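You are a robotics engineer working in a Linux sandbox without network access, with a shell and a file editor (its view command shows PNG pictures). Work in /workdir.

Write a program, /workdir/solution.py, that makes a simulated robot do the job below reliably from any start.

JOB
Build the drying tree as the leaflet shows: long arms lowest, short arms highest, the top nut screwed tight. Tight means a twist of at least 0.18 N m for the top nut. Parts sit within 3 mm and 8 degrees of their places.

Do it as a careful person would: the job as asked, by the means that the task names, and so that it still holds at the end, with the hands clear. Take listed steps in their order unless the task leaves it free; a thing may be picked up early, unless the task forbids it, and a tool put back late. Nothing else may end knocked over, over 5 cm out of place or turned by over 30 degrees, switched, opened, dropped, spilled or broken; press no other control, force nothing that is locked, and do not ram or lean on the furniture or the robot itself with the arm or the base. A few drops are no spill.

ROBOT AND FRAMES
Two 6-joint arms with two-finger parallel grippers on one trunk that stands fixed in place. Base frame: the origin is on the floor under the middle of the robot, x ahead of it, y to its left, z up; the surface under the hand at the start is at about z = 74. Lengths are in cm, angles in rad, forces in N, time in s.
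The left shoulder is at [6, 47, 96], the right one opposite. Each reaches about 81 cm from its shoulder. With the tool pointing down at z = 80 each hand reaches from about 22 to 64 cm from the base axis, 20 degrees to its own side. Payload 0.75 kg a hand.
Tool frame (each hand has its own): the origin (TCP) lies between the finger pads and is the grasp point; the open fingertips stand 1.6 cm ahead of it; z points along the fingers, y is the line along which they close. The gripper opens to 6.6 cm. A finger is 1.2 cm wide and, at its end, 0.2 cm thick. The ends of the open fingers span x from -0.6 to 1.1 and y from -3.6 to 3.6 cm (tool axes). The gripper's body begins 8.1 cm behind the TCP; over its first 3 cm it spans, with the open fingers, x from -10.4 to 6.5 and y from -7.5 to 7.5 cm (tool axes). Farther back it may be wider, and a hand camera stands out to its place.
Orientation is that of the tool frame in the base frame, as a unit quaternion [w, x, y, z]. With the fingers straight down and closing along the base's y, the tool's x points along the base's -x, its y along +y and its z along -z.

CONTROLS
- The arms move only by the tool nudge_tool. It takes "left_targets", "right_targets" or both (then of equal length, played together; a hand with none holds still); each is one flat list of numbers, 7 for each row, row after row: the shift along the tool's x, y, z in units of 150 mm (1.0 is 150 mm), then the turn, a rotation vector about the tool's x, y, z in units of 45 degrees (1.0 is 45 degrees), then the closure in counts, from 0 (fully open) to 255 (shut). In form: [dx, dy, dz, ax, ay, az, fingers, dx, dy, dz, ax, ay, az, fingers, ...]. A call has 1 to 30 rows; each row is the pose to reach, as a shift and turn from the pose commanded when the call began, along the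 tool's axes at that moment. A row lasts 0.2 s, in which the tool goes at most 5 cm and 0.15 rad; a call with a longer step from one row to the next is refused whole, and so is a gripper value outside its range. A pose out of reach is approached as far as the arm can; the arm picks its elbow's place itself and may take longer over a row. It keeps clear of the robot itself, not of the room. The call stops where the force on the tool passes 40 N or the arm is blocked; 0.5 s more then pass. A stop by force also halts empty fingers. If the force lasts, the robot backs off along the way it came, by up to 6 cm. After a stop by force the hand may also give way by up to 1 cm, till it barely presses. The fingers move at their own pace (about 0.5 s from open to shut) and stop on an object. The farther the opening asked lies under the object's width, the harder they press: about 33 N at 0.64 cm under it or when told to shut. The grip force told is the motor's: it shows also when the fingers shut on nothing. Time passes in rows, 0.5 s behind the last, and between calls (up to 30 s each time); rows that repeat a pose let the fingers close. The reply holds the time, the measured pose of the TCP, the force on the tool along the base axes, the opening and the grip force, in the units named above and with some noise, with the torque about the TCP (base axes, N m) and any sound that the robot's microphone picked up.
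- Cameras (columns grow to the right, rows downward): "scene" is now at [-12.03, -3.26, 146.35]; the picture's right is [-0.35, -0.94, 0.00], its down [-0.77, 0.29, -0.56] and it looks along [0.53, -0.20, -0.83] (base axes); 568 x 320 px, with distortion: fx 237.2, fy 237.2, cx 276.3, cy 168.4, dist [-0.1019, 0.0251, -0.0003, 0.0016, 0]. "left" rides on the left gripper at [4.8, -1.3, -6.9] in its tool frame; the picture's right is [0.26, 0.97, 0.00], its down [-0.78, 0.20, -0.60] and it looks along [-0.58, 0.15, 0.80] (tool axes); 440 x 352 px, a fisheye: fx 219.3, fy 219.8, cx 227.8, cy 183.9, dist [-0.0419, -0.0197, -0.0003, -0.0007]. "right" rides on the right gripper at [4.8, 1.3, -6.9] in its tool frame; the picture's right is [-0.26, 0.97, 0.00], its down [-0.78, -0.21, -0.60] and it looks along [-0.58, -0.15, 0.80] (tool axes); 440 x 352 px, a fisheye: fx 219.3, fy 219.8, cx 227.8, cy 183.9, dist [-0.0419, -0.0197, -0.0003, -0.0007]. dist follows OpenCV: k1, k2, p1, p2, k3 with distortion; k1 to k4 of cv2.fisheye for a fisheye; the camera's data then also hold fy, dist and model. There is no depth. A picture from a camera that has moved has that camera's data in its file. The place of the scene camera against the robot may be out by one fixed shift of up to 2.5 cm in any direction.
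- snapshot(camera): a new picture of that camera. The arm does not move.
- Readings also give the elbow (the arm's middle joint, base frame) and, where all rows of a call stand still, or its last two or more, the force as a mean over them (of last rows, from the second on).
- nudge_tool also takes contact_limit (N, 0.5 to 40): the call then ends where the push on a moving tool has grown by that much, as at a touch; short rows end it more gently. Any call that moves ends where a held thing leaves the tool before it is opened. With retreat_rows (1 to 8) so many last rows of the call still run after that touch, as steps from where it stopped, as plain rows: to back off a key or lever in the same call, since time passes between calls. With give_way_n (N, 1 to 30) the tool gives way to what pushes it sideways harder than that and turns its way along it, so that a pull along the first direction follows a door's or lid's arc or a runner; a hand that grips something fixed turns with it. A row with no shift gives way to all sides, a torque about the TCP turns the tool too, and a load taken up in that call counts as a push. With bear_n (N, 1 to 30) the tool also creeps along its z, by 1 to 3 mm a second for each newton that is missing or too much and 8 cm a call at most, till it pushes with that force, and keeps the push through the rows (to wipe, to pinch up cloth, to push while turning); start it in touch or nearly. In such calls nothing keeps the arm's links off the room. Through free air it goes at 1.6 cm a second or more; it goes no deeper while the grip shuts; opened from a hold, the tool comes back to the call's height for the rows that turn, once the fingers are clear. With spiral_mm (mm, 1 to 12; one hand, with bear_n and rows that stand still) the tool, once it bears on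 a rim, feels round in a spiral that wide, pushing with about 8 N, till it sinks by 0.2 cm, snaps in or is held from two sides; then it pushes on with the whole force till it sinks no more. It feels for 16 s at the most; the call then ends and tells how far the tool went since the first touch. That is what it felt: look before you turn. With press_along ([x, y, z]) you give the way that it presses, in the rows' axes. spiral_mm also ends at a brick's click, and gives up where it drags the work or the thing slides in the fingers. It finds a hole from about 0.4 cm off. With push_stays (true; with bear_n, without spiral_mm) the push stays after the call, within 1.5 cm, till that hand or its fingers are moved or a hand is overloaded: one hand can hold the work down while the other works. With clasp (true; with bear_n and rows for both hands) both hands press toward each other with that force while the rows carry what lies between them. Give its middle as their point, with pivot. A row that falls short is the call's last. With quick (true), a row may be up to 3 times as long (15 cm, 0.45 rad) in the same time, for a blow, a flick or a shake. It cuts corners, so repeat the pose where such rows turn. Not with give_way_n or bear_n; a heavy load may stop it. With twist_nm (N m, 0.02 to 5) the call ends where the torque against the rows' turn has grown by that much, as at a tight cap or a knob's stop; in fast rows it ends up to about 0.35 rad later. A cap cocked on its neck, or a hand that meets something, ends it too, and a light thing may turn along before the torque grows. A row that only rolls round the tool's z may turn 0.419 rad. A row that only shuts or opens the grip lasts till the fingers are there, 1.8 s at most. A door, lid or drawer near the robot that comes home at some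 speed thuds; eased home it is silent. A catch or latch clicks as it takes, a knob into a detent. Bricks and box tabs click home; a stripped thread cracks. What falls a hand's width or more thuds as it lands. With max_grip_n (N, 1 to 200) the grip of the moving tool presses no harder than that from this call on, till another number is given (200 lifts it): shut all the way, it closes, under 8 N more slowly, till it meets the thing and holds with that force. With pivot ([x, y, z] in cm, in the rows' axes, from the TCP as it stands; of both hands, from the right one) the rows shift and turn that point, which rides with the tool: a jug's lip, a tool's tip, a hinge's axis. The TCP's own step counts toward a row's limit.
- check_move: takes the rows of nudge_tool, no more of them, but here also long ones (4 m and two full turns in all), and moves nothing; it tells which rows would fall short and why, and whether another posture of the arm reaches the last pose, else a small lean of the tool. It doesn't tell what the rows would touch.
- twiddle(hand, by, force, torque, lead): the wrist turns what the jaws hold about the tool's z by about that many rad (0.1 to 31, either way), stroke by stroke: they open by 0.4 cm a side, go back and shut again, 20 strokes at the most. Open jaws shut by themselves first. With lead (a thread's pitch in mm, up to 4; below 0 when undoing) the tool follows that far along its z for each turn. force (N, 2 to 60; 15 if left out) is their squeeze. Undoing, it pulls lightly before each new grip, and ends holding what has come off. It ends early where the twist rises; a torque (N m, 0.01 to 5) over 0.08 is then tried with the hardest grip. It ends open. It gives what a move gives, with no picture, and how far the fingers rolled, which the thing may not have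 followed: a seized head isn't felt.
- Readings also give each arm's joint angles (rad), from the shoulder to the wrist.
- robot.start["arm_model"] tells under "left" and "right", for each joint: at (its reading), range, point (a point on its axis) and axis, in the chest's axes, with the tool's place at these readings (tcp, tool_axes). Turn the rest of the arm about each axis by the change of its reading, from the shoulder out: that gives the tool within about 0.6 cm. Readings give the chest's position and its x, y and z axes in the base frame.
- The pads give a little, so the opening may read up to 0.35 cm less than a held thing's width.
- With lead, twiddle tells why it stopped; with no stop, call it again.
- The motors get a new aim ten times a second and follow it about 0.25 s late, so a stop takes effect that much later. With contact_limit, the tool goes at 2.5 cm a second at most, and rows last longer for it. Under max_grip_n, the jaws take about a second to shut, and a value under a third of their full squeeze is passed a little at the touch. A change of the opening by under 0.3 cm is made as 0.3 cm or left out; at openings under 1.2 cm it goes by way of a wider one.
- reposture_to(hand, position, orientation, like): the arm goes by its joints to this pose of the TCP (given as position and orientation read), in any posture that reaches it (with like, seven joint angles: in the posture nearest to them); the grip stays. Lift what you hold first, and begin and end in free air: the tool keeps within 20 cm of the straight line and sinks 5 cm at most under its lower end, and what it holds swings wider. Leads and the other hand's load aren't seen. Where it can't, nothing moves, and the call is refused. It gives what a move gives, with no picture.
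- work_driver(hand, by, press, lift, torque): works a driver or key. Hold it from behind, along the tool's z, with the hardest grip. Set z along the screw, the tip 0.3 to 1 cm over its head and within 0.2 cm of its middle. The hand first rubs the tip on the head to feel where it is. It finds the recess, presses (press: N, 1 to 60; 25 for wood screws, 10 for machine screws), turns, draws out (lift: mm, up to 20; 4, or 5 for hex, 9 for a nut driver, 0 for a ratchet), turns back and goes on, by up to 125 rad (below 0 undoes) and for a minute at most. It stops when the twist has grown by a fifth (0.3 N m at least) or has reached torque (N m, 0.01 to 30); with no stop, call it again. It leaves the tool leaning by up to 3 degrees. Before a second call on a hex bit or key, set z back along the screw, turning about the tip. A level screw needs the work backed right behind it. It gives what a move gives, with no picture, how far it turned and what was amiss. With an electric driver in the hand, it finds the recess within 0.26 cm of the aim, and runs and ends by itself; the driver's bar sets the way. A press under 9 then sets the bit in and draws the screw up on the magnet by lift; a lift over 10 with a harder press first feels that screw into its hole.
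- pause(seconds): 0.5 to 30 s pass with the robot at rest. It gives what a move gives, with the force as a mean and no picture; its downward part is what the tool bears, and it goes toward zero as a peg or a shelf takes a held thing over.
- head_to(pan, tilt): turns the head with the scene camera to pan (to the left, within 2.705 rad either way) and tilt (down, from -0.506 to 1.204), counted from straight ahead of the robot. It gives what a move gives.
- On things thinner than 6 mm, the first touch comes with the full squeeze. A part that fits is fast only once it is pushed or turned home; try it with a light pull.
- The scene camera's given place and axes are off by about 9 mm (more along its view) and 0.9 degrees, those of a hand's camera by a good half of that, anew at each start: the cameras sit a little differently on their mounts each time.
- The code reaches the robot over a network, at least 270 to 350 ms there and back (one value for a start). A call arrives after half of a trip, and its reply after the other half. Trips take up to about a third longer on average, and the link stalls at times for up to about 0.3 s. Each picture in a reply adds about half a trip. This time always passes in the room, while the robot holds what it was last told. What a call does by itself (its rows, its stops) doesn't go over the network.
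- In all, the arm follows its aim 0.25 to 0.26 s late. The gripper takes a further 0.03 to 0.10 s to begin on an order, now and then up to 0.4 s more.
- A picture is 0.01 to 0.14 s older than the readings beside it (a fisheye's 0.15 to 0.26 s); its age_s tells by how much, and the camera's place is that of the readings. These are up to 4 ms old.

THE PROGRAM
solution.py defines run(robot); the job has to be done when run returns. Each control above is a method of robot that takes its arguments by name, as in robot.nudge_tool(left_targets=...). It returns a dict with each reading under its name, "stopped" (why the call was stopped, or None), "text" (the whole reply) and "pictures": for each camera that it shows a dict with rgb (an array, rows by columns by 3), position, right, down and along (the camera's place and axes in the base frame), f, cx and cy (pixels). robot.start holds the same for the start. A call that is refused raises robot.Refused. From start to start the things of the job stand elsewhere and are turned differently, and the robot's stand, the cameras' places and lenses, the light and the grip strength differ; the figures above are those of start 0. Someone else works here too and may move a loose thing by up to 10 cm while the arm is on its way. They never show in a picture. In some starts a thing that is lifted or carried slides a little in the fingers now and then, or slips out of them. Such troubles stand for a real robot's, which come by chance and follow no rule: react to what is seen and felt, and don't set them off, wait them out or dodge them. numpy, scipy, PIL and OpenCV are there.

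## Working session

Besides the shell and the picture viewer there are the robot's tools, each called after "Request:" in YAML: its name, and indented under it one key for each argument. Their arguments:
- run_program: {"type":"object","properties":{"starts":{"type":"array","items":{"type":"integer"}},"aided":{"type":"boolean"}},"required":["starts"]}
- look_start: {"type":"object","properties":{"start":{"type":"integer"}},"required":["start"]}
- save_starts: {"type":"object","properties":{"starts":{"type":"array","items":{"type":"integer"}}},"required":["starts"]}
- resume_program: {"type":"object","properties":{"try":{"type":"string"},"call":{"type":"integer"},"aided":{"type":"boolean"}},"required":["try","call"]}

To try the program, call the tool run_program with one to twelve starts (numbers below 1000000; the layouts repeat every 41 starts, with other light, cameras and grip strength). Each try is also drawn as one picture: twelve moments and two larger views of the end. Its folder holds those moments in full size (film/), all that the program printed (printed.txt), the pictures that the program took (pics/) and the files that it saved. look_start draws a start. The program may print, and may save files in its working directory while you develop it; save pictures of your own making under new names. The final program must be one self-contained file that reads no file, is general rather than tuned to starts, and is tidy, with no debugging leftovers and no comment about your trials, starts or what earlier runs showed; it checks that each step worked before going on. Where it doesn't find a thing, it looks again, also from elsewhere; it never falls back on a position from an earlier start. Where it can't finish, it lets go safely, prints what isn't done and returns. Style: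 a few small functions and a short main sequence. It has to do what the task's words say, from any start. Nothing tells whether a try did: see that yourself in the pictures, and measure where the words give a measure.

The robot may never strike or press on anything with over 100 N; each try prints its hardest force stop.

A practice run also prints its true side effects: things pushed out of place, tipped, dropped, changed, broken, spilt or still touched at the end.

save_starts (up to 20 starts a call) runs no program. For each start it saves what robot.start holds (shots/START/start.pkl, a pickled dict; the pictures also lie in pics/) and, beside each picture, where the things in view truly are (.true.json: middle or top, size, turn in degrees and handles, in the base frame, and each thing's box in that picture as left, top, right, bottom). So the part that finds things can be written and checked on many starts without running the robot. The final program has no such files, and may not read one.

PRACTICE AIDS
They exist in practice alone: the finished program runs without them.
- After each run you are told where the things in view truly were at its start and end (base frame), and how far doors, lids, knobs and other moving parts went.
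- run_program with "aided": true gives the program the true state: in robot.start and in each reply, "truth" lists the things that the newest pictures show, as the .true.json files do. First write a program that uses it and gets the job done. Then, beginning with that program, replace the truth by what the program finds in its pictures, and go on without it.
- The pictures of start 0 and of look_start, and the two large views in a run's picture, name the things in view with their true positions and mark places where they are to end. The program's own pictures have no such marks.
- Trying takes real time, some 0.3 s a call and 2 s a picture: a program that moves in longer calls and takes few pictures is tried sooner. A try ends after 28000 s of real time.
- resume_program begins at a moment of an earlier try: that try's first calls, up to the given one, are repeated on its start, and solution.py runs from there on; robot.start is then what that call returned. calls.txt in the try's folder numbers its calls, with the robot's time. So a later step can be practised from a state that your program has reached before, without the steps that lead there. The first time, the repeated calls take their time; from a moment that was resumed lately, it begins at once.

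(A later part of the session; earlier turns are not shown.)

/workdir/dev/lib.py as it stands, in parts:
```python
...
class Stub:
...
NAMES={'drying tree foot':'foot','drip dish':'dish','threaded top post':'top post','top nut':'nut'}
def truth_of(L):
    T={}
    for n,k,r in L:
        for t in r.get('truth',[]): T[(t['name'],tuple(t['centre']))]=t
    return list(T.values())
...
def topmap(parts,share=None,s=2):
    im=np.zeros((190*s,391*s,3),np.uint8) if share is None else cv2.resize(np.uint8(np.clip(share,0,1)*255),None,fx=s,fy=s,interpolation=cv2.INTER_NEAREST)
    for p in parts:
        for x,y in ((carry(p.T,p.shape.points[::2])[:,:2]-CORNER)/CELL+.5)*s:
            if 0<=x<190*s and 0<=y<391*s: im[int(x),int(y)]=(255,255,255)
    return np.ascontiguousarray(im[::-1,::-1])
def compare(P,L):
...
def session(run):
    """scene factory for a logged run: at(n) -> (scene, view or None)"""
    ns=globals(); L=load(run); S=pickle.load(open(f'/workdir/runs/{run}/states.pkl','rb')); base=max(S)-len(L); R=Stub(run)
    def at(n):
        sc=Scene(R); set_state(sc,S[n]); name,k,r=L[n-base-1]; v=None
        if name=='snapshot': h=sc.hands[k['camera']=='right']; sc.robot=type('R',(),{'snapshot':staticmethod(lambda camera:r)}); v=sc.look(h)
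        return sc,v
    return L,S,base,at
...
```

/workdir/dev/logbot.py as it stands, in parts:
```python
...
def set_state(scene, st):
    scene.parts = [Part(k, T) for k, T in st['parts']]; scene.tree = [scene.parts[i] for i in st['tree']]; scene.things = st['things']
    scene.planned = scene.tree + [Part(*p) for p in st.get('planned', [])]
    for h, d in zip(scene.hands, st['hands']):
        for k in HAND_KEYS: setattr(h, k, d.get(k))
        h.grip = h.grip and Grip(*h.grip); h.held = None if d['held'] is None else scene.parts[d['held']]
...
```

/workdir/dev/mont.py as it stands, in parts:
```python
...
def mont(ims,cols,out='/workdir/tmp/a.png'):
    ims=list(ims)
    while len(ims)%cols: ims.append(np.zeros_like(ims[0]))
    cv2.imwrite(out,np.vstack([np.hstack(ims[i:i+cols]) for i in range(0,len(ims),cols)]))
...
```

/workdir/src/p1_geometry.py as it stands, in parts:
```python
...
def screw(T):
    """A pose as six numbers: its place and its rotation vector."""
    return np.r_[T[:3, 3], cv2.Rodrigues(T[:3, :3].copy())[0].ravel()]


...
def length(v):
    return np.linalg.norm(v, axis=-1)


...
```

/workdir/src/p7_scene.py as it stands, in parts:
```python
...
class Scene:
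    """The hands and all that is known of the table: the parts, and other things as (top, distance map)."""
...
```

```bash
cd /workdir; cat src/p8a_grips.py src/p8b_handling.py
```

```text
# ------------------------------------------------------------------ ways to hold a part

PAD = np.array([0.4, 0, 1.0])  # the middle between the pads, in the tool's frame
SPARE = 1.6  # how much wider than a part the jaws open to take it

# For each round part: height of the pads, width there, directions, and whether it is fitted by this seat.
SEATS = {"foot": [(2.2, 2.6, 16, True)], "dish": [(1.3, 3.6, 16, True)], "hub": [(1.15, 5.9, 8, True)],
         "post": [(8.9, 1.2, 4, True), (2.0, 2.6, 16, False), (5.5, 2.6, 16, False)],
         "top post": [(8.7, 1.2, 4, True), (2.0, 2.6, 16, False), (5.5, 2.6, 16, False)],
         "nut": [(2.55, 3.2, 16, False), (0.9, 2.3, 16, False)]}


class Grip:
    """A part's pose in the tool's frame, its width there, and whether it can be fitted when held so."""

    def __init__(self, hold, width, fits):
        self.hold, self.width, self.fits = hold, width, fits


def seats(kind):
    """Where the pads may lie: a frame along whose y they close, the width, the tool's tilts, and if it is for fitting."""
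    slight, every = np.arange(-4, 5) * 0.2, np.arange(-15, 17) * np.pi / 16
    if "arm" in kind:
        long = SHAPES[kind].high[0, 0]
        yield pose((0.5, 0, 0.85)), 1.2, slight, True
        for along, roll, flip in itertools.product((3, 5.5, long - 6.5, long - 3.2), range(4), (0, np.pi)):
            yield pose((along, 0, 0.6)) @ spin(0, roll * np.pi / 2) @ pose((0, 0, 0.25), (0, 0, flip)), 1.2, slight, False
    for height, width, count, fits in SEATS.get(kind, ()):
        for frame in (pose((0, 0, height), (0, 0, 2 * np.pi * k / count)) for k in range(count)):
            yield frame, width, every, fits
            if kind == "nut" and width > 3:  # to be screwed on, its axis must be the tool's
                yield frame @ pose((-PAD[0], 0, -0.25)), width, [0], True


@cache
def grips(kind):
    found = []
    for frame, width, tilts, fits in seats(kind):
        gripper = gripper_balls(width)
        gripper = np.r_[gripper, gripper * [1, -1, 1, 1]][np.tile(gripper[:, 2] < 0, 2)]
        for tilt in tilts:
            hold = inverse(frame @ DOWN @ spin(1, tilt) @ pose(-PAD))
            if (Bulk([Part(kind, hold)]).distance(gripper[:, :3]) - gripper[:, 3]).min() > -0.15:
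                found.append(Grip(hold, width, fits and abs(tilt) < 0.81))
    return found


def backed(T, far):
    """A tool pose drawn back along its fingers."""
    return T @ pose((0, 0, -far))


def strain(space, poses, margins):
    """How awkward it is to be at some tool poses in turn: leaning, near a joint's limit or near things."""
    total = 0.0
    for T, margin in zip(poses, margins):
        q = joints_for(space.hand.side, T)
        spare = space.clearance(q) - margin
        if spare < 0:
            return np.inf
        total += max(0.25 - joint_room(q), 0) + 0.15 * max(1 - spare, 0)
    return total + 2 * (1 + poses[0][2, 2])


def pickings(scene, part):
    """The ways to pick a part up, easiest first: (strain, hand, grip)."""
    ways = []
    for hand in scene.hands:
        space = Space(scene, hand, [part], NOTHING)
        for grip in grips(part.kind):
            T = part.T @ inverse(grip.hold)
            if T[2, 2] < -0.6:
                poses = T, backed(T, 4.5), raised(T, 3)
                ways.append((strain(space.fitted(grip.width + SPARE), poses, (0.03, 0.7, 0.3)), hand, grip))
    return sorted((way for way in ways if way[0] < np.inf), key=lambda way: way[0])


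def placing(space, grip, hold, goals, mouth):
    """The strain of fitting a part that is held so, and the index of the goal at which it is least."""
    tools = [goal @ inverse(hold) for goal in goals]
    return min((strain(space.fitted(grip.width + 1), (T, backed(T, 3), raised(T, mouth + 1.5)), (0.05, 0.3, 0.8)), k)
               for k, T in enumerate(tools))


def room_between(hand, hold, width, taken):
    """How far a hand's gripper is from the other's, when that takes the same part with a grip."""
    own = gripper_balls(width + 1) @ MIRROR[hand.side]
    its = gripper_balls(min(taken.width + SPARE, OPEN)) @ MIRROR[hand.side] * [1, -1, 1, 1]
    return (cdist(carry(inverse(hold), own[:, :3]), carry(inverse(taken.hold), its[:, :3])) - own[:, 3:] - its[:, 3]).min()


def meeting(scene, giver, taken):
    """The giver's posture for an easy handover to a grip of the other hand, low and away from the table's edge."""
    taker, part, chance, ways = scene.other(giver), giver.held, scene.chance, []
    giving, taking = Space(scene, giver, other=NOTHING), Space(scene, taker, [part]).fitted(taken.width + SPARE)
    for _ in range(8000):
        place = chance.uniform((28, -30, 82), (58, 30, 112))
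        T = looking(place, chance.uniform(-np.pi, np.pi), *chance.normal(0, 0.4, 2))
        G = T @ taken.hold @ inverse(giver.hold)
        q = joints_for(giver.side, G)
        if T[2, 2] < -0.7 and joint_room(q) > 0.12 and joint_room(joints_for(taker.side, T)) > 0.12 and giving.clearance(q) > 3:
            taking.other = giver.balls(q)
            total = strain(taking, (T, backed(T, 4.5)), (0.6, 1.0)) + 0.03 * place[2] - 0.03 * min(giving.clearance(q), 8)
            leaving = Space(scene, giver, [part], taker.balls(joints_for(taker.side, T), taken.width)).fitted(giver.width + SPARE)
            if total < np.inf and leaving.clearance(joints_for(giver.side, backed(G, 4))) > 1:
                ways.append((total, q))
                if len(ways) >= 25:
                    break
    return min(ways, key=lambda way: way[0])[1] if ways else None


# ------------------------------------------------------------------ taking and passing a part

def find_near(scene, part, views, its_leeway):
    """Corrects a part's pose by some pictures from close by."""
    guesses = [nudged(part.T, part.middle, step) for step in scene.chance.multivariate_normal(np.zeros(6), its_leeway, 12)]
    if not refit(part, views, its_leeway, scene.parts, guesses):
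        raise Lost(part, "is not where it was seen")


def take(scene, hand, part, grip, its_leeway):
    """Looks at a part from close by, closes the jaws on it and checks that they hold it."""
    if hand.closure:
        hand.jaws(OPEN, max_grip_n=200)
    travel(scene, hand, joints_for(hand.side, backed(part.T @ inverse(grip.hold), 4.5)))
    views = []
    for far in (2.4, 1.0):
        views.append(scene.look(hand))
        find_near(scene, part, views, its_leeway)
        T = part.T @ inverse(grip.hold)
        if Space(scene, hand, [part]).fitted(grip.width + SPARE).clearance(joints_for(hand.side, T)) < -0.3:
            raise NoWay(f"the {part.kind} cannot be taken as it lies now")
        hand.closure = 255 * max(1 - (grip.width + SPARE) / OPEN, 0)
        hand.glide(backed(T, far), speed=0.6)
    hand.settle(T @ pose(PAD), pose(PAD))
    hand.jaws(0)
    if abs(hand.width + 0.1 - grip.width) > 0.3:
        hand.jaws(grip.width + SPARE)
        hand.glide(backed(hand.tool, 4), speed=1)
        raise Lost(part, "was missed by the jaws")
    hand.held, hand.grip, hand.hold = part, grip, inverse(hand.tool) @ part.T


def let_go(hand, spare=1.0):
    """Opens the jaws a little and draws back."""
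    hand.held = None
    hand.relax()
    hand.jaws(hand.grip.width + spare)
    hand.glide(backed(hand.tool, 3.5), speed=0.8)


def take_from_table(scene, hand, part, grip):
    scene.tries.update([(part, hand), (part, hand, grip)])
    park(scene, scene.other(hand))
    take(scene, hand, part, grip, leeway((0.8, 0.8, 0.25), (0.02, 0.02, 0.1)))


def check_hold(scene, hand, views):
    """Measures how the part sits in the jaws."""
    part = Part(hand.held.kind, hand.hold)
    about_pads = tied([part], PAD, leeway((0.3, 0.03, 0.3), (0.012, 0.15, 0.012)))
    guesses = [nudged(part.T, PAD, np.array([x, 0, z, 0, turn, 0])) for x, z, turn in scene.chance.normal(0, (0.5, 0.5, 0.25), (25, 3))]
    seen = refit(part, [view.inside for view in views], about_pads, guesses=guesses)
    hand.hold, hand.held.T = part.T, hand.tool @ part.T
    return seen


def hand_over(scene, giver, wanted):
    """Passes the held part to the other hand, into the first of the wanted grips that can be met; tells whether it did."""
    taker, part = scene.other(giver), giver.held
    if wanted:
        check_hold(scene, giver, [scene.look(giver)])
    for grip in [grip for grip in wanted if room_between(giver, giver.hold, giver.width, grip) > 0.8][:5]:
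        posture = meeting(scene, giver, grip)
        if posture is None:
            continue
        park(scene, taker)
        travel(scene, giver, posture)
        try:
            take(scene, taker, part, grip, leeway(0.5, 0.03))
        except (Lost, NoWay):
            check_hold(scene, giver, [scene.look(giver)])
            continue
        let_go(giver, SPARE)
        park(scene, giver)
        return True
    park(scene, taker)
    return False


# ------------------------------------------------------------------ fitting a part onto another

SEARCH = [(0, 0)] * 3 + [tuple(radius * spin(2, 2.4 * k)[:2, 0]) for k, radius in enumerate(np.linspace(0.1, 0.26, 9))]


def places_on(base, kind):
    """Where a part belongs on its base, in every way that it fits."""
    if "arm" in kind:
        return HOLES
    height = {"dish": 1.2, "hub": 7.5}.get(kind, 3.0 if base.kind == "foot" else 9.5)
    count = SHAPES[kind].turns or 12
    return [pose((0, 0, height), (0, 0, ("post" in kind) * np.pi / 4 + 2 * np.pi * k / count)) for k in range(count)]


def mouths_of(base, kind):
    """How high over its place a part meets each rim that it has to pass, the highest first."""
    tops = base.shape.high[::-1, -1] - places_on(base, kind)[0][2, 3]
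    return [1.8] if "arm" in kind else list(tops[tops > 0.5])


def stem_at(scene, seat):
    """The parts of the tree's stem that are next to a point."""
    return [part for part in scene.tree if "arm" not in part.kind and Bulk([part]).distance(seat[None]) < 2]


def line_up(scene, hand, base, place, mouth):
    """Takes the held part over its place, and measures both it and its base in pictures from three sides."""
    seat = (base.T @ place)[:3, 3]
    hover = raised(base.T @ place @ inverse(hand.hold), mouth + 1.5)
    travel(scene, hand, joints_for(hand.side, hover))
    views = [scene.look(hand)]
    check_hold(scene, hand, views)
    views[0].clear = views[0].inside.without([Part(hand.held.kind, hand.hold)]).clear
    group = stem_at(scene, seat)
    spots = np.vstack([part.skin for part in group]) + 0.15 * UP
    spots = spots[(length(spots[:, :2] - seat[:2]) < 3.5) & (spots[:, 2] > seat[2] - 0.3)]
    asides = (pose(step) @ hover for step in scene.chance.uniform((-5, -5, -1), (5, 5, 3), (600, 3)))
    views += look_over(scene, hand, spots, 2, asides, views, margin=1.1, apart=3)
    trial, others = [Part(part.kind, part.T) for part in group], [part for part in scene.parts if part not in (hand.held, *group)]
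    fit(trial, views, [tied(trial, seat, leeway((0.6, 0.6, 0.3), (0.025, 0.025, 0.05)))], [leeway(0.02, 0.002)] * len(views),
        others + trial, (12, 9, 6, 4, 2.5, 1.5, 1.5))
    good, seen = np.sum([support(part, views, others + trial) for part in trial], axis=0)
    if good < 0.4 * max(seen, 60):
        raise Lost(base, "is not where it was seen")
    moved = pose((trial[group.index(base)].T @ place)[:3, 3] - seat)
    for part in scene.tree:
        part.T = trial[group.index(part)].T if part in group else moved @ part.T
    check_hold(scene, hand, views)
    travel(scene, hand, joints_for(hand.side, raised(base.T @ place @ inverse(hand.hold), mouth + 1.2)), 0.6)


def height_over(goal, hand):
    return (inverse(goal) @ hand.tool @ hand.hold)[2, 3]


def rise(hand, mouth, aim, height):
    """Lifts the held part clear of a rim."""
    for lead in 0.013 + 0.005 * np.arange(6):
        if height_over(mouth, hand) > height:
            break
        hand.dip(aim, hand.hold, -height - 0.15, lead)


def thread(hand, mouth, depth):
    """Pecks about with the held part till it drops so deep over a rim; tells whether it did."""
    hand.glide(mouth @ pose((0, 0, 0.5)), hand.hold, speed=0.3)
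    touch = 0.0
    for aside in SEARCH:
        aim = mouth @ pose((*aside, touch))
        rise(hand, mouth, aim, touch + 0.3)
        hand.dip(aim, hand.hold, 0.65, wiggle=0.04)
        if height_over(mouth, hand) < min(touch, 0) - 0.3:
            hand.dip(mouth @ pose(screw(inverse(mouth) @ hand.tool @ hand.hold)[:3]), hand.hold, 0.45, wiggle=0.04)
            if height_over(mouth, hand) < -depth:
                return True
        touch = np.clip(height_over(mouth, hand), -0.3, 0.3)
    rise(hand, mouth, mouth, touch + 0.5)
    return False


def slide(hand, goal):
    """Lowers the held part along the goal's axis, wiggling and pushing where it sticks."""
    stalls = 0
    while stalls < 3 and (left := height_over(goal, hand)) > (0.08 if stalls == 0 else -0.3):
        aside = (inverse(goal) @ hand.tool @ hand.hold)[:2, 3] / 2
        to = goal @ pose((*aside, max(left - 0.7, -0.2 if stalls == 0 else left - 0.3)))
        aims = [joints_for(hand.side, to @ spin(2, 0.05 * way) @ inverse(hand.hold))
                for way in ((0, 1, 1, -1, -1, 0.5, -0.5, 0, 0) if stalls else (0, 0, 0))]
        lead = FRICTION * np.tanh((aims[-1] - hand.q) / 0.003) + hand.effort(-UP * (1 + 2.5 * stalls), hand.hold)
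        hand.play([(hand.q + aims[0]) / 2 + lead] + [aim + lead for aim in aims], pressing=True)
        stalls = stalls + 1 if left - height_over(goal, hand) < 0.1 else 0


def height_left(scene, hand, part, base, place):
    """How high a part that was let go sits over its place, measured against the stem in one picture."""
    views, seat = [scene.look(hand)], (base.T @ place)[:3, 3]
    group = stem_at(scene, seat)
    others = [other for other in scene.parts if other not in (part, *group)]

    def tried(height):
        trial = [Part(part.kind, base.T @ place @ pose((0, 0, height))), *(Part(other.kind, other.T) for other in group)]
        together = tied(trial, seat, leeway(0.3, 0.03))
        together[:6, :6] += tied(trial[:1], seat, leeway((0.01, 0.01, 0.5), 0.02))
        fit(trial, views, [together], [], others + trial, (9, 6, 4, 2.5, 1.5, 1.5))
        good, seen = np.transpose([support(thing, views, others + trial) for thing in trial])
        return (good - 0.35 * seen).sum(), good[0] / max(seen[0], 40), trial[0].T, inverse(trial[1 + group.index(base)].T @ place)

    _, part.share, part.T, back = max(map(tried, (0, 0.6, 1.4, 2.4)), key=lambda result: result[0])
    if part.share < 0.4:
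        raise Lost(part, "has not stayed on the tree")
    return (back @ part.T)[2, 3]


def push_home(scene, hand, base, place):
    """Slides the held part down to its place and lets go; if it is then seen to sit higher, it is taken and pushed again."""
    part = hand.held
    for _ in range(3):
        slide(hand, base.T @ place)
        let_go(hand)
        if height_left(scene, hand, part, base, place) < 0.22:
            return
        take(scene, hand, part, hand.grip, leeway(0.15, 0.02))
    raise Trouble(f"the {part.kind} does not go home")


def screw_down(scene, hand, goal):
    """Runs the nut down its thread with a light grip, stroke by stroke, and then tightens it with a firm one."""
    nut, hand.held, reach = hand.held, None, 2.3
    for _ in range(20):
        hand.jaws(0, max_grip_n=8)
        free = hand.roll(reach - hand.rolled, twist_nm=0.12)
        hand.relax()
        hand.jaws(4.3)
        hand.roll(-reach - hand.rolled)
        find_near(scene, nut, [scene.look(hand)], leeway(0.3, 0.04))
        height = (inverse(goal) @ nut.T)[2, 3]
        over = pose(nut.T[:3, 3] + (3.3 - min(height, 0)) * UP, hand.tool[:3, :3])
        for _ in range(3):
            if length(gap(hand.tool, over)[:3]) > 0.15:
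                hand.dip(over, np.eye(4), 0)
        if not free and height < 0.3 and tighten(hand):
            return let_go(hand, 1.2)
    raise Trouble("the nut does not come tight")


def tighten(hand):
    """Turns the nut in small steps till the twist is well over what counts as tight; tells whether it got there."""
    hand.jaws(0, max_grip_n=200)
    twists = [0]
    while len(twists) < 70 and min(twists[-2:]) < 0.37 and hand.width > 2.9:
        hand.roll(0.015)
        twists.append(hand.twist)
    return min(twists[-2:]) >= 0.37
```

```bash
cd /workdir; cat src/p8c_planning.py src/p9_main.py
```

```text
# ------------------------------------------------------------------ planning the tree and the room for it

def seating(tree, kind):
    """The part of a tree that the next one of a kind goes onto, and the places on it that are still free."""
    base = [part for part in tree if part.kind in (["hub"] if "arm" in kind else ["foot", "post", "top post"])][-1]
    return base, [place for place in places_on(base, kind)
                  if all(length(gap(part.T, base.T @ place)[:3]) > 1 for part in tree if part.kind == kind)]


def completed(tree):
    """The tree as it will be."""
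    tree = list(tree)
    for kind in ORDER[len(tree):]:
        base, places = seating(tree, kind)
        tree.append(Part(kind, base.T @ places[0]))
    return tree


def lifting_room(scene, part):
    """The balls that gripper and part pass through, for some ways to lift it straight up if no other part lay about."""
    if getattr(part, "lifted_from", None) is not part.T:
        ways, rooms = pickings(scene.imagined(without=scene.loose), part), []
        for _, hand, grip in ways[:6] + ways[6::len(ways) // 24 + 1]:
            balls = hand.balls(joints_for(hand.side, part.T @ inverse(grip.hold)), min(grip.width + SPARE, OPEN))[:-12]
            balls = np.r_[balls[::2], balls[-2:]]
            rooms.append(np.vstack([balls + [0, 0, height, 0.6] for height in (0, 4, 8, 12)]))
        part.lifted_from, part.rooms = part.T, rooms
    return part.rooms


def shut_in(scene, parts, around):
    """Those of some parts that could not be lifted straight up with other parts around."""
    bulk = Bulk(around)

    def free(part):
        if bulk.distance(part.skin).min() > 25:
            return True
        rising = np.vstack([part.skin[::2] + height * UP for height in np.arange(0, 16, 1.5)])
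        return bulk.distance(rising).min() > 0.7 and any(
            (bulk.distance(room[:, :3]) - room[:, 3]).min() > 0.5 for room in lifting_room(scene, part))

    return [part for part in parts if not free(part)]


def next_places(scene, kind):
    """The base for the next part of a kind, and those places on it that shut in the fewest of its fellows."""
    built = scene.planned[:ORDER.index(kind, len(scene.tree))]
    base, places = seating(built, kind)
    if "arm" in kind and base in scene.tree:
        fellows = [part for part in scene.loose if part.kind == kind]
        harm = [len(shut_in(scene, fellows, built + [Part(kind, base.T @ place)])) for place in places]
        places = [place for place, count in zip(places, harm) if count == min(harm)]
    return base, places


def fitting(scene, hand, kind, seat, grip, hold):
    """The strain of fitting a part that is held so on a seat (a base and places), and the easiest of those places."""
    base, places = seat
    total, k = placing(Space(scene, hand, other=NOTHING), grip, hold, [base.T @ place for place in places], mouths_of(base, kind)[0])
    return (total if grip.fits else np.inf), places[k]


def fitting_grips(scene, kind):
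    """For each hand the grips with which it can fit the next part of a kind, easiest first, with their strain."""
    seat, found = next_places(scene, kind), {}
    for hand in scene.hands:
        strains = [(grip, fitting(scene, hand, kind, seat, grip, grip.hold)[0]) for grip in grips(kind) if grip.fits]
        found[hand] = dict(sorted((pair for pair in strains if pair[1] < np.inf), key=lambda pair: pair[1]))
    return found


def rating(scene, kind):
    """A function that tells how much work is left once a hand has a part of this kind in some grip."""
    usable = fitting_grips(scene, kind)

    @cache
    def work(hand, grip):
        passed = (3 + total for taken, total in usable[scene.other(hand)].items()
                  if "arm" in kind and room_between(hand, grip.hold, grip.width, taken) > 1.3)
        return usable[hand][grip] if grip in usable[hand] else next(passed, 7)

    return work


# ------------------------------------------------------------------ moving loose parts

def covered(scene, part):
    rising = np.vstack([part.skin + height * UP for height in np.arange(0.7, 4, 0.7)])
    return Bulk([other for other in scene.parts if other is not part]).distance(rising).min() < -0.2


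def liftings(scene, parts, work=lambda hand, grip: 0):
    """The ways to lift one of some parts, best first; a way that has been tried counts as worse."""
    ways = [(total + work(hand, grip) + scene.tries[part, hand, grip] + 0.5 * scene.tries[part, hand], hand, part, grip)
            for part in parts if not covered(scene, part) for total, hand, grip in pickings(scene, part)]
    return sorted(ways, key=lambda way: way[0])


def lift(scene, ways, parts):
    """Picks a part up in the best of some ways; if there is none, picks up what is in the way of the parts."""
    if not ways:
        near = sorted((part for part in scene.loose if part.kind != "foot"), key=lambda part: Bulk(parts).distance(part.skin).min())
        near = [part for part in near if part not in parts][:5]
        ways = liftings(scene, [part for part in near if liftings(scene.imagined(without=[part]), parts)]) or liftings(scene, near[:2])
    if not ways:
        raise NoWay(f"no hand can get at the {parts[0].kind}")
    _, hand, part, grip = ways[0]
    take_from_table(scene, hand, part, grip)
    hand.glide(raised(hand.tool, 3.5), speed=0.8)


def rests(kind):
    """The ways in which a part is put on the table."""
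    shape = SHAPES[kind]
    turns = [spin(0, np.pi / 2), spin(0, -np.pi / 2), spin(1, 1.85 / shape.high[0, 0])] if "arm" in kind else [np.eye(4)]
    return [raised(T, TABLE - carry(T, shape.points)[:, 2].min()) for T in turns]


def free_spots(scene, hand):
    """Places for the held part that the hand reaches, clear of all things and of the planned tree: (strain, part there)."""
    kind, chance, space = hand.held.kind, scene.chance, Space(scene, hand, other=NOTHING)
    empty, planned, ways = space.fitted(hand.width + SPARE), Bulk(scene.planned), rests(kind)
    for _ in range(4000):
        part = Part(kind, pose(chance.uniform((26, -62, 0), (64, 62, 0)), chance.uniform(-np.pi, np.pi) * UP) @ ways[chance.integers(len(ways))])
        T, skin = part.T @ inverse(hand.hold), part.skin
        if joint_room(joints_for(hand.side, T)) > 0.05 and skin[:, 0].min() > 25 and abs(skin[:, 1]).max() < 64:
            room = min(space.bulk.distance(skin).min(), planned.distance(skin).min(), space.gaps(layer(0, skin), table=False).min())
            if room > 2 and (total := strain(empty, (T, backed(T, 3.5), raised(T, 3)), (0.05, 0.7, 0.7))) < np.inf:
                yield total + 0.25 * max(7 - room, 0) + 0.01 * length(part.middle - hand.held.middle), part


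def set_down(scene, hand):
    """Puts the held part on the table, where it is out of the way and easy to fetch."""
    part = hand.held
    park(scene, scene.other(hand))
    check_hold(scene, hand, [scene.look(hand)])
    later, work = scene.imagined(scene.planned[len(scene.tree):], [part]), rating(scene, part.kind)
    spots = sorted(itertools.islice(free_spots(scene, hand), 150), key=lambda spot: spot[0])
    spots = itertools.islice((spot for spot in spots if not shut_in(later, [spot[1]], scene.planned)), 20)
    spots = [(total + min([way[0] for way in liftings(later, [there], work)], default=20), there.T) for total, there in spots]
    if not spots:
        raise NoWay(f"there is no room to put the {part.kind} down")
    goal = raised(min(spots, key=lambda spot: spot[0])[1], 0.05)
    travel(scene, hand, joints_for(hand.side, raised(goal, 3) @ inverse(hand.hold)))
    check_hold(scene, hand, [scene.look(hand)])
    hand.glide(raised(goal, 0.6), hand.hold)
    hand.settle(goal, hand.hold)
    let_go(hand, SPARE)
    part.T = raised(goal, -0.05)


def clear_away(scene, in_the_way):
    """Sets parts aside for as long as a function names some that are in the way."""
    for _ in range(12):
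        if not (parts := in_the_way()):
            return
        lift(scene, liftings(scene, parts), parts)
        set_down(scene, scene.holder)
    raise Trouble("no room can be made for the tree")


def fetch(scene, kind):
    """Gets a part of this kind into a hand that can fit it; those that the tree would shut in come first."""
    for _ in range(10):
        hand = scene.holder
        if hand is None:
            parts, work = [part for part in scene.loose if part.kind == kind], rating(scene, kind)
            if not parts:
                raise Trouble(f"no {kind} has been found")
            lift(scene, liftings(scene, shut_in(scene, parts, scene.planned), work) or liftings(scene, parts, work), parts)
        elif hand.held.kind != kind:
            set_down(scene, hand)
        elif fitting(scene, hand, kind, next_places(scene, kind), hand.grip, hand.hold)[0] < np.inf:
            return hand
        elif "arm" not in kind or not hand_over(scene, hand, list(fitting_grips(scene, kind)[scene.other(hand)])):
            set_down(scene, hand)
    raise Trouble(f"the {kind} cannot be taken so that it can be fitted")


# ------------------------------------------------------------------ the foot's site

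REACH = 46.5  # how far from its shoulder a hand can turn the nut on the finished tree


def way_to(foot, site):
    """The foot at some points of the straight way to a site."""
    way = gap(foot.T, site)
    return [Part("foot", nudged(foot.T, foot.T[:3, 3], way * share)) for share in np.linspace(1, 0, int(length(way[:2]) / 3) + 1, False)]


def on_the_way(scene, way):
    """The loose parts that the foot, or the hand on it, would meet on a way."""
    bulk = Bulk(way)
    return [part for part in scene.loose
            if part.kind != "foot" and bulk.distance(part.skin).min() < (2 if "post" in part.kind else 0.8)]


def choose_site(scene, foot):
    """Where the foot is to stand: within a hand's reach for the nut, no arm pointing at its shoulder, little to clear away."""
    sites, space = [], Space(scene.imagined(without=scene.parts), scene.hands[0], other=NOTHING)
    for hand, far, bearing in itertools.product(scene.hands, (REACH, REACH - 1.5, REACH - 3), np.arange(0.3, 1.1, 0.025)):
        shoulder, other = (MIRROR[hand.side] @ SHOULDER)[:2, 3], (MIRROR[scene.other(hand).side] @ SHOULDER)[:2, 3]
        bearing *= MIRROR[hand.side][1, 1]
        place = shoulder + far * spin(2, bearing)[:2, 0]
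        for yaw in bearing + np.array([1, 3]) * np.pi / 8:
            turn = (yaw - screw(foot.T)[5] + np.pi / 4) % (np.pi / 2) - np.pi / 4
            site = pose((*place, TABLE), (screw(foot.T)[5] + turn) * UP)
            way = way_to(foot, site)
            if place[0] > 30.5 and space.gaps(np.array([(*part.T[:2, 3], TABLE + 1, 8) for part in way]), table=False).min() > 0.5:
                sites.append((0.04 * length(place - foot.T[:2, 3]) + 0.7 * abs(turn) + 0.12 * length(place - other)
                              + 1.5 * (hand.side == "left"), site))
    best = (np.inf, None)
    for cost, site in sorted(sites, key=lambda pair: pair[0]):
        if cost < best[0]:
            tree, others = completed([Part("foot", site)]), [part for part in scene.loose if part.kind not in ("foot", "dish")]
            early = [part for part in others if part.kind == "long arm"]
            moved = {*on_the_way(scene, way_to(foot, site)), *shut_in(scene, early, tree[:4]),
                     *shut_in(scene, [part for part in others if part not in early], tree)}
            best = min(best, (cost + sum(3 if "arm" in part.kind and part.T[2, 2] > 0.9 else 1 for part in moved), site),
                       key=lambda pair: pair[0])
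    if best[1] is None:
        raise NoWay("the foot cannot be slid to within reach")
    return best[1]


def drag(scene, foot, goal):
    """Slides the foot, which is too heavy to carry, by its collar; the jaws close along the way that it goes."""
    way, ways = gap(foot.T, goal), []
    for total, hand, grip in pickings(scene, foot):
        start, end = foot.T @ inverse(grip.hold), goal @ inverse(grip.hold)
        total += strain(Space(scene, hand, [foot], NOTHING).fitted(grip.width + SPARE), (end, backed(end, 3.5)), (0.05, 0.7))
        if total < np.inf and abs(joints_for(hand.side, start) - joints_for(hand.side, end)).max() < 1.5:
            ways.append((total + 3 * abs(start[:3, 0] @ unit(way[:3])) + 0.3 * scene.tries[foot, hand, grip], hand, grip))
    if not ways:
        raise NoWay("no hand can slide the foot")
    _, hand, grip = min(ways, key=lambda way: way[0])
    take_from_table(scene, hand, foot, grip)
    start, pull = foot.T, 4 * UP + 3 * unit(way[:3])
    way = gap(start, goal)
    for share in [*np.linspace(0, 1, int(max(length(way[:3]) / 1.3, abs(way[5]) / 0.1)) + 2)[1:], 1, 1, 1]:
        to = nudged(start, start[:3, 3], way * share)
        aim = joints_for(hand.side, to @ inverse(hand.hold))
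        aim += FRICTION * np.sign(aim - hand.q) + hand.effort(pull, hand.hold)
        hand.play(np.linspace(hand.q + hand.lead, aim, 6)[1:], pressing=True)
        miss = gap(foot.T, to)[:3] * [1, 1, 0]
        pull = (pull + miss).clip(-16, 16)
        if share == 1 and length(miss) < 0.4:
            break
    let_go(hand, SPARE)
    foot.T = pose((*foot.T[:2, 3], TABLE), screw(foot.T)[5] * UP)
    find_near(scene, foot, [scene.look(hand)], leeway((0.6, 0.6, 0.2), (0.005, 0.005, 0.3)))


# ------------------------------------------------------------------ the job

def place_foot(scene):
    foot = next((part for part in scene.parts if part.kind == "foot"), None)
    if foot is None:
        raise Trouble("no foot has been found")
    site = choose_site(scene, foot)
    way = way_to(foot, site)
    scene.planned = completed([Part("foot", site)]) + way
    others = lambda: [part for part in scene.loose if part.kind not in ("foot", "dish")]
    clear_away(scene, lambda: on_the_way(scene, way) or shut_in(scene, others(), scene.planned[:4]))
    for _ in range(10):
        miss = gap(foot.T, site)
        if length(miss[:2]) < 0.9 and abs(miss[5]) < 0.16:
            return scene.tree.append(foot)
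        stages = max(np.ceil(length(miss[:2]) / 8), 1)
        drag(scene, foot, nudged(foot.T, foot.T[:3, 3], miss * [1, 1, 0, 0, 0, 1] / stages))
    raise Trouble("the foot does not come to its site")


def add_part(scene, kind):
    """Makes room for the next part, fetches it and fits it."""
    scene.planned = completed(scene.tree)
    if "arm" in kind:
        storey = scene.planned[:ORDER.index(kind) + 4]
        clear_away(scene, lambda: [part for part in shut_in(scene, [part for part in scene.loose if part.kind != kind], storey)
                                   if liftings(scene.imagined(without=scene.loose), [part])])
    for _ in range(4):
        hand = fetch(scene, kind)
        part, (base, places) = hand.held, next_places(scene, kind)
        place, mouths = fitting(scene, hand, kind, (base, places), hand.grip, hand.hold)[1], mouths_of(base, kind)
        line_up(scene, hand, base, place, mouths[0])
        goal = base.T @ place
        if all(thread(hand, goal @ pose((0, 0, mouth)), 0.38 if kind == "nut" else 0.62) for mouth in mouths):
            if kind == "nut":
                screw_down(scene, hand, goal)
            else:
                push_home(scene, hand, base, place)
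            part.T = goal
            return scene.tree.append(part)
        hand.glide(goal @ pose((0, 0, mouths[0] + 1.2)), hand.hold)
    raise Trouble(f"the {kind} does not go onto the {base.kind}")


def recover(scene, trouble):
    """Empties the hands and looks at how things stand now."""
    while scene.holder:
        set_down(scene, scene.holder)
    part = trouble.part if isinstance(trouble, Lost) else None
    if part in scene.loose:
        scene.parts.remove(part)
    look_again(scene, part and part.middle)


def build(scene, kind):
    """One step of the leaflet, tried again after each trouble."""
    trouble = None
    for _ in range(8):
        try:
            if trouble:
                recover(scene, trouble)
            return place_foot(scene) if kind == "foot" else add_part(scene, kind)
        except Trouble as new:
            trouble = new
    raise trouble


def withdraw(scene):
    """Puts down what the hands hold and takes them clear."""
    for hand in scene.hands:
        with suppress(Trouble):
            if hand.held:
                set_down(scene, hand)
        with suppress(Trouble):
            hand.held = None
            hand.jaws(OPEN)
            park(scene, hand)


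def run(robot):
    scene = Scene(robot)
    try:
        survey(scene)
        for kind in ORDER:
            build(scene, kind)
    except Trouble as trouble:
        print(f"Not finished: {trouble}. Still to be fitted: {', '.join(ORDER[len(scene.tree):])}.")
    withdraw(scene)
```

```bash
cd /workdir; for f in dev/logbot.py dev/t0.py dev/t2.py dev/lib.py dev/det.py dev/mont.py dev/fake.py; do echo "#### $f"; cat $f; done; ls runs | tail -20; ls runs/031_start0 | head -20
```

```text
#### dev/logbot.py


# ---- dev only
import pickle, time, traceback, sys
np.set_printoptions(suppress=True, linewidth=200, precision=2)
class LogRobot:
    def __init__(s, r, start=None, base=0): s.r = r; s.start = start or r.start; s.Refused = r.Refused; s.log = []; s.base = base; s.states = {}; s.views = []
    def __getattr__(s, name):
        def f(**k):
            r = getattr(s.r, name)(**k); s.log.append((name, k, {**r, 'pictures': {c: {**p, 'rgb': None} for c, p in r.get('pictures', {}).items()}})); return r
        return f
    @property
    def n(s): return s.base + len(s.log)
    def save(s):
        pickle.dump(s.log, open('log.pkl', 'wb')); pickle.dump(s.start, open('start.pkl', 'wb')); pickle.dump(s.states, open('states.pkl', 'wb'))
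HAND_KEYS = ('offset', 'lead', 'closure', 'mount', 'white', 'read', 'width', 'hold', 'force', 'grip')
def state_of(scene):
    scene = getattr(scene.robot, '__dict__', {}).get('scene', scene)
    ix = lambda p: None if p is None else scene.parts.index(p)
    return dict(hands=[{**{k: getattr(h, k) for k in HAND_KEYS}, 'grip': h.grip and (h.grip.hold, h.grip.width, h.grip.fits), 'held': ix(h.held)} for h in scene.hands], parts=[(p.kind, p.T.copy()) for p in scene.parts],
                tree=[ix(p) for p in scene.tree], things=scene.things, planned=[(p.kind, p.T) for p in scene.planned[len(scene.tree):]])
def mark(scene, label=''):
    scene.robot.states[scene.robot.n] = state_of(scene)
    if label: print(f'[{scene.robot.n}] {label}')
def set_state(scene, st):
    scene.parts = [Part(k, T) for k, T in st['parts']]; scene.tree = [scene.parts[i] for i in st['tree']]; scene.things = st['things']
    scene.planned = scene.tree + [Part(*p) for p in st.get('planned', [])]
    for h, d in zip(scene.hands, st['hands']):
        for k in HAND_KEYS: setattr(h, k, d.get(k))
        h.grip = h.grip and Grip(*h.grip); h.held = None if d['held'] is None else scene.parts[d['held']]
def restored(robot, run, n):
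    folder = f'/workdir/runs/{run}/'
    scene = Scene(LogRobot(robot, pickle.load(open(folder + 'start.pkl', 'rb')), n)); set_state(scene, pickle.load(open(folder + 'states.pkl', 'rb'))[n]); return scene
_look = Scene.look
def _logged_look(s, h):
    v = _look(s, h); mark(s); v.n = s.robot.n; return v
Scene.look = _logged_look
def guarded(scene, fn):
    t = time.time(); scene.robot.scene = scene
    try: fn(scene)
    except Exception: traceback.print_exc(limit=-4, file=sys.stdout)
    import resource
    mark(scene, f'end; real {time.time() - t:.0f} s, cpu {time.process_time():.0f} s, {resource.getrusage(0).ru_maxrss >> 10} MB'); scene.robot.save()
#### dev/t0.py

# ---- dev helpers
def info(hand, label):
    r = hand.reply; print(f'[{hand.robot.n}] {label}: tcp', hand.tool[:3, 3], 'F', hand.force, 'w', hand.width, 'lead', hand.lead * 1e3, r['stopped'] or '', [l for l in r['text'].split('\n') if not l.startswith(('left', 'right', 'chest', 'head', 'clock', 'stops so'))])
def show(scene, views, parts, name, centre, half=70, s=3):
    ims = []
    for v in views:
        u, w = np.int32(v.project(centre)).clip([half, half], [440 - half, 352 - half]); box = (u - half, w - half, u + half, w + half)
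        im = cv2.resize(np.uint8(v.rgb[box[1]:box[3], box[0]:box[2], ::-1].clip(0, 255)), None, fx=s, fy=s, interpolation=cv2.INTER_CUBIC); im2 = im.copy()
        sets = [(v, p, [o for o in scene.parts if o is not v.hand.held], (0, 0, 255)) for p in parts] + ([(v.inside, Part(v.hand.held.kind, v.hand.hold), [], (255, 0, 0))] if v.hand.held else [])
        for vv, p, others, col in sets:
            for a, b in (vv.project(outline_of(p, vv, others)[0]) - box[:2] + .5) * s - .5: cv2.circle(im2, (int(round(a * 4)), int(round(b * 4))), 2, col, -1, cv2.LINE_AA, 2)
        ims.append(np.vstack([im[::-1, ::-1], im2[::-1, ::-1]]))
    cv2.imwrite(name + '.png', np.hstack(ims))
def truth(scene, label, hand=None, near=24):
    if hand: scene.look(hand)
    T = [l[2] for l in scene.robot.log if l[0] == 'snapshot'][-1].get('truth', []); c = scene.tree[0].T[:2, 3]
    print(label, [(t['name'], t['centre'], t['yaw'], t['tilt'], t['foot_top_z']) for t in T if t['centre'][2] > 80 and length(np.array(t['centre'][:2]) - c) < near])
#### dev/t2.py


def test(scene):
    survey(scene); mark(scene, f'surveyed {len(scene.parts)} {dict(missing(scene.parts))} pics {sum(l[0] == "snapshot" for l in scene.robot.log)}')
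def run(robot): guarded(Scene(LogRobot(robot)), test)
#### dev/lib.py
import glob,pickle,sys,time
sys.path.insert(0,'/workdir/dev')
from mont import load,mont,crop
for _f in sorted(glob.glob('/workdir/src/p[1-9]*.py')): exec(compile(open(_f).read(),_f,'exec'))
np.set_printoptions(suppress=True,linewidth=200,precision=2)
class Stub:
    def __init__(s,run): s.start=pickle.load(open(f'/workdir/runs/{run}/start.pkl','rb'))
def overlay(view,parts,others=(),s=2,box=None,rot=True,mask=True):
    rgb=np.uint8(view.rgb.clip(0,255)); im=np.ascontiguousarray(rgb[...,::-1])
    if mask: im=np.uint8(im*np.where(view.clear[...,None]>.5,1,[1,1,.6])+np.where(view.clear[...,None]>.5,0,[40,0,0]).clip(0,255-im))
    box=box or (0,0,440,352); im=cv2.resize(im[box[1]:box[3],box[0]:box[2]],None,fx=s,fy=s,interpolation=cv2.INTER_CUBIC)
    for p in parts:
        for u,v in (view.project(outline_of(p,view,others)[0])-box[:2]+.5)*s-.5: cv2.circle(im,(int(round(u*4)),int(round(v*4))),2,(0,0,255),-1,cv2.LINE_AA,2)
    return np.ascontiguousarray(im[::-1,::-1]) if rot else im
NAMES={'drying tree foot':'foot','drip dish':'dish','threaded top post':'top post','top nut':'nut'}
def truth_of(L):
    T={}
    for n,k,r in L:
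        for t in r.get('truth',[]): T[(t['name'],tuple(t['centre']))]=t
    return list(T.values())
def survey_views(run):
    L=load(run); R=Stub(run); hands=[Hand(R,s) for s in ('left','right')]
    pics=[(hands[k['camera']=='right'],r['pictures'][k['camera']]) for n,k,r in L if n=='snapshot' and k['camera']!='scene']
    for h in hands:
        vs=[View(p,h) for g,p in pics if g is h]; h.white=table_colour(vs); h.mount=true_mount(vs)
    return L,hands,[View(p,h) for h,p in pics]
def truth_parts(L,kinds=('foot','dish','hub','post','top post','nut')):
    out=[]
    for t in truth_of(L):
        k=NAMES.get(t['name'],t['name'])
        if k in kinds: out.append(Part(k,pose([*t['centre'][:2],TABLE],(0,0,np.radians(t['yaw'])))))
    return out
def topmap(parts,share=None,s=2):
    im=np.zeros((190*s,391*s,3),np.uint8) if share is None else cv2.resize(np.uint8(np.clip(share,0,1)*255),None,fx=s,fy=s,interpolation=cv2.INTER_NEAREST)
    for p in parts:
        for x,y in ((carry(p.T,p.shape.points[::2])[:,:2]-CORNER)/CELL+.5)*s:
            if 0<=x<190*s and 0<=y<391*s: im[int(x),int(y)]=(255,255,255)
    return np.ascontiguousarray(im[::-1,::-1])
def compare(P,L):
    out=[]
    for t in truth_of(L):
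        k=NAMES.get(t['name'],t['name']); c=[p for p in P if p.kind==k]
        if k not in SHAPES: continue
        if not c: out.append(f'MISSING {k}'); continue
        p=min(c,key=lambda p:length(p.middle-t['centre'])); d=p.middle-t['centre']; tilt=np.degrees(np.arccos(np.clip(p.T[2,2],-1,1)))
        yaw=(np.degrees(np.arctan2(p.T[1,0],p.T[0,0]))-t['yaw']-45*('post' in k)); per=360/max(p.shape.turns,1); yaw=(yaw+per/2)%per-per/2 if p.shape.turns else 0
        if length(d[:2])>1.8 or abs(d[2])>.35 or abs(tilt-t['tilt'])>8 or abs(yaw)>7: out.append(f"BAD {k} {t['centre']} d={d} tilt {tilt:.0f}/{t['tilt']} yaw {yaw:.0f}")
    return out
def session(run):
    """scene factory for a logged run: at(n) -> (scene, view or None)"""
    ns=globals(); L=load(run); S=pickle.load(open(f'/workdir/runs/{run}/states.pkl','rb')); base=max(S)-len(L); R=Stub(run)
    def at(n):
        sc=Scene(R); set_state(sc,S[n]); name,k,r=L[n-base-1]; v=None
        if name=='snapshot': h=sc.hands[k['camera']=='right']; sc.robot=type('R',(),{'snapshot':staticmethod(lambda camera:r)}); v=sc.look(h)
        return sc,v
    return L,S,base,at
exec(open('/workdir/dev/t0.py').read())
_s=open('/workdir/dev/logbot.py').read(); exec(_s[:_s.index('_look = Scene.look')])
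#### dev/det.py
from lib import *
def detect(run):
    t=time.process_time(); L,hands,views=survey_views(run); rough_offsets(hands,views); P=[]
    find_parts(views,P,['foot','dish','hub']); calibrate(hands,P,views,.5); calibrate(hands,P,views,.2)
    find_parts(views,P,['foot','dish','hub','nut','post','arm','arm']); calibrate(hands,P,views,.2)
    miss=dict(missing(P))
    print(run,f'{time.process_time()-t:.0f}s',miss,compare(P,L),'nut',[p.T[:2,3] for p in P if p.kind=='nut'],'low',[(p.kind,round(p.share,2)) for p in P if p.share<.55],flush=True)
    pickle.dump(([(p.kind,p.T) for p in P],[(h.offset,h.mount,h.white) for h in hands],[v.T for v in views]),open(f'/workdir/tmp/det_{run}.pkl','wb'))
def detected(run):
    L,hands,views=survey_views(run); P,H,V=pickle.load(open(f'/workdir/tmp/det_{run}.pkl','rb'))
    for h,d in zip(hands,H): h.offset,h.mount,h.white=d
    for v,T in zip(views,V): v.T=T
    return L,hands,views,[Part(*p) for p in P]
def ortho(views,P=(),h=0):
    acc=np.zeros((*SPOTS.shape[:2],3)); wt=np.zeros(SPOTS.shape[:2])+1e-6
    for v in views:
        s=layer(TABLE+h,SPOTS.reshape(-1,2)); px=v.project(s); w=(pick_out(v.without(P).clear,px)*(30/length(s-v.eye))**4).reshape(wt.shape)
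        acc+=w[...,None]*(pick_out(v.rgb,px)/v.hand.white*180).reshape(acc.shape); wt+=w
    return np.uint8((acc/wt[...,None]).clip(0,255))[...,::-1]
if __name__=='__main__':
    for run in sys.argv[1:]: detect(run)
#### dev/mont.py
import sys,pickle,cv2,numpy as np
class Pic(dict):
    def __getitem__(s,k):
        return np.ascontiguousarray(cv2.imread(s.file)[...,::-1]) if k=='rgb' else dict.__getitem__(s,k)
def load(run):
    L=pickle.load(open(f'/workdir/runs/{run}/log.pkl','rb'))
    import glob,os
    files=sorted((f for f in glob.glob(f'/workdir/runs/{run}/pics/*.png') if not os.path.basename(f).startswith('000')),key=lambda f:int(os.path.basename(f).split('_')[0]))
    for (n,k,r),f in zip([l for l in L if l[0]=='snapshot'],files):
        for c,p in r['pictures'].items():
            if p['rgb'] is None: r['pictures'][c]=Pic(p); r['pictures'][c].file=f
    return L
def mont(ims,cols,out='/workdir/tmp/a.png'):
    ims=list(ims)
    while len(ims)%cols: ims.append(np.zeros_like(ims[0]))
    cv2.imwrite(out,np.vstack([np.hstack(ims[i:i+cols]) for i in range(0,len(ims),cols)]))
def crop(rgb,box,s,label=None,rot=True):
    im=rgb[box[1]:box[3],box[0]:box[2],::-1]
    if rot: im=im[::-1,::-1]
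    im=cv2.resize(np.ascontiguousarray(im),None,fx=s,fy=s,interpolation=cv2.INTER_CUBIC)
    if label is not None: cv2.putText(im,str(label),(4,16),0,0.55,(0,0,255),2)
    return im
if __name__=='__main__':
    L=load(sys.argv[1]); idx=[int(x) for x in sys.argv[2].split(',')]; box=[int(x) for x in sys.argv[3].split(',')]
    mont([crop(list(L[i-1][2]['pictures'].values())[0]['rgb'],box,float(sys.argv[4]),i) for i in idx],int(sys.argv[5]))
#### dev/fake.py
class Fake:
    """kinematic stand-in for the robot: no pictures change"""
    def __init__(s,run):
        s.start=Stub(run).start; s.r=dict(s.start); s.n=0; s.rows=0; s.T={}
        for h in ('left','right'):
            w,*v=unit(np.array(s.start[h+'_orientation'],float)); s.T[h]=pose(s.start[h+'_position'],unit(np.array(v))*2*np.arctan2(length(v),w))
    def nudge_tool(s,**k):
        from scipy.spatial.transform import Rotation as Rot
        s.n+=1
        for h in ('left','right'):
            if h+'_targets' in k:
                R=np.reshape(k[h+'_targets'],(-1,7)); assert len(R)<=30,len(R); s.rows+=len(R); P=[np.eye(4)]+[unscrew(r[:6]*np.repeat([15,np.pi/4],3)) for r in R]
                for a,b in zip(P,P[1:]): g=gap(a,b); assert length(g[:3])<=5 and length(g[3:])<=.15,g
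                s.T[h]=s.T[h]@P[-1]; s.r[h+'_position']=s.T[h][:3,3]; s.r[h+'_orientation']=np.roll(Rot.from_matrix(s.T[h][:3,:3]).as_quat(),1); s.r[h+'_grip_width']=6.6*(1-R[-1,6]/255)
        s.r['stopped']=None; return dict(s.r)
    def snapshot(s,camera): return s.start
019_start40
020_start40
021_start40
022_start40
023_start40
024_start40
025_start40
026_start40
027_start40
028_start40
029_start40
030_start40
031_start0
031_start1
031_start17
031_start2
031_start3
031_start4
031_start5
031_start6
calls.txt
film
film.png
log.pkl
pics
printed.txt
solution.py
start.pkl
states.pkl
```

```bash
cd /workdir/dev; cat > /workdir/tmp/q1.py <<'E'
import sys; sys.path.insert(0,'/workdir/dev')
from lib import *
ims=[]
for s in (0,1,2,3,4,5,6,17):
    run=f'031_start{s}'; L,S,base,at=session(run); n=max(S); sc=Scene(Stub(run)); set_state(sc,S[n])
    print(run,n,compare(sc.parts,L), 'foot',[screw(p.T)[[0,1,5]] for p in sc.parts if p.kind=='foot'])
    d=[]
    for t in truth_of(L):
        k=NAMES.get(t['name'],t['name']); c=[p for p in sc.parts if p.kind==k]
        if c and k in('hub','foot','dish','post'): p=min(c,key=lambda p:length(p.middle-t['centre'])); d.append((p.middle-t['centre'])[:2])
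    print('   bias',np.mean(d,0),np.std(d,0))
    share=np.stack([sc.things[0][1]<.01,sc.things[1][1]<.01,0*sc.things[0][1]],-1)*.6
    im=topmap(sc.parts,share); cv2.putText(im,run,(4,16),0,.55,(0,255,255),1); ims.append(im)
mont(ims,2)
E
python3 /workdir/tmp/q1.py
```

```text
031_start0 91 [] foot [array([46.35, -4.73, -0.  ])]
   bias [0.61 0.21] [0.07 0.1 ]
031_start1 92 [] foot [array([41.19, -0.51,  1.38])]
   bias [0.25 0.42] [0.17 0.12]
031_start2 90 [] foot [array([ 42.89, -10.11,   0.03])]
   bias [0.6 0.2] [0.14 0.15]
031_start3 91 [] foot [array([51.7 ,  0.06,  0.09])]
   bias [1.02 0.31] [0.09 0.07]
031_start4 92 ['BAD post [53.5, -10.3, 80.1] d=[ 9.36 -0.16  0.05] tilt 0/0 yaw -43'] foot [array([49.98, 12.1 ,  0.13])]
   bias [1.38 0.05] [3.26 0.17]
031_start5 91 ['BAD top post [44.6, -23.1, 79.5] d=[32.69 84.54 -0.04] tilt 0/0 yaw -26'] foot [array([38.52, -7.31, -0.31])]
   bias [ 0.56 -0.6 ] [0.09 0.09]
031_start6 91 [] foot [array([33.28, -5.22, -0.45])]
   bias [0.06 0.08] [0.16 0.1 ]
031_start17 91 [] foot [array([50.83,  7.03, -0.03])]
   bias [0.76 0.34] [0.2  0.12]
```

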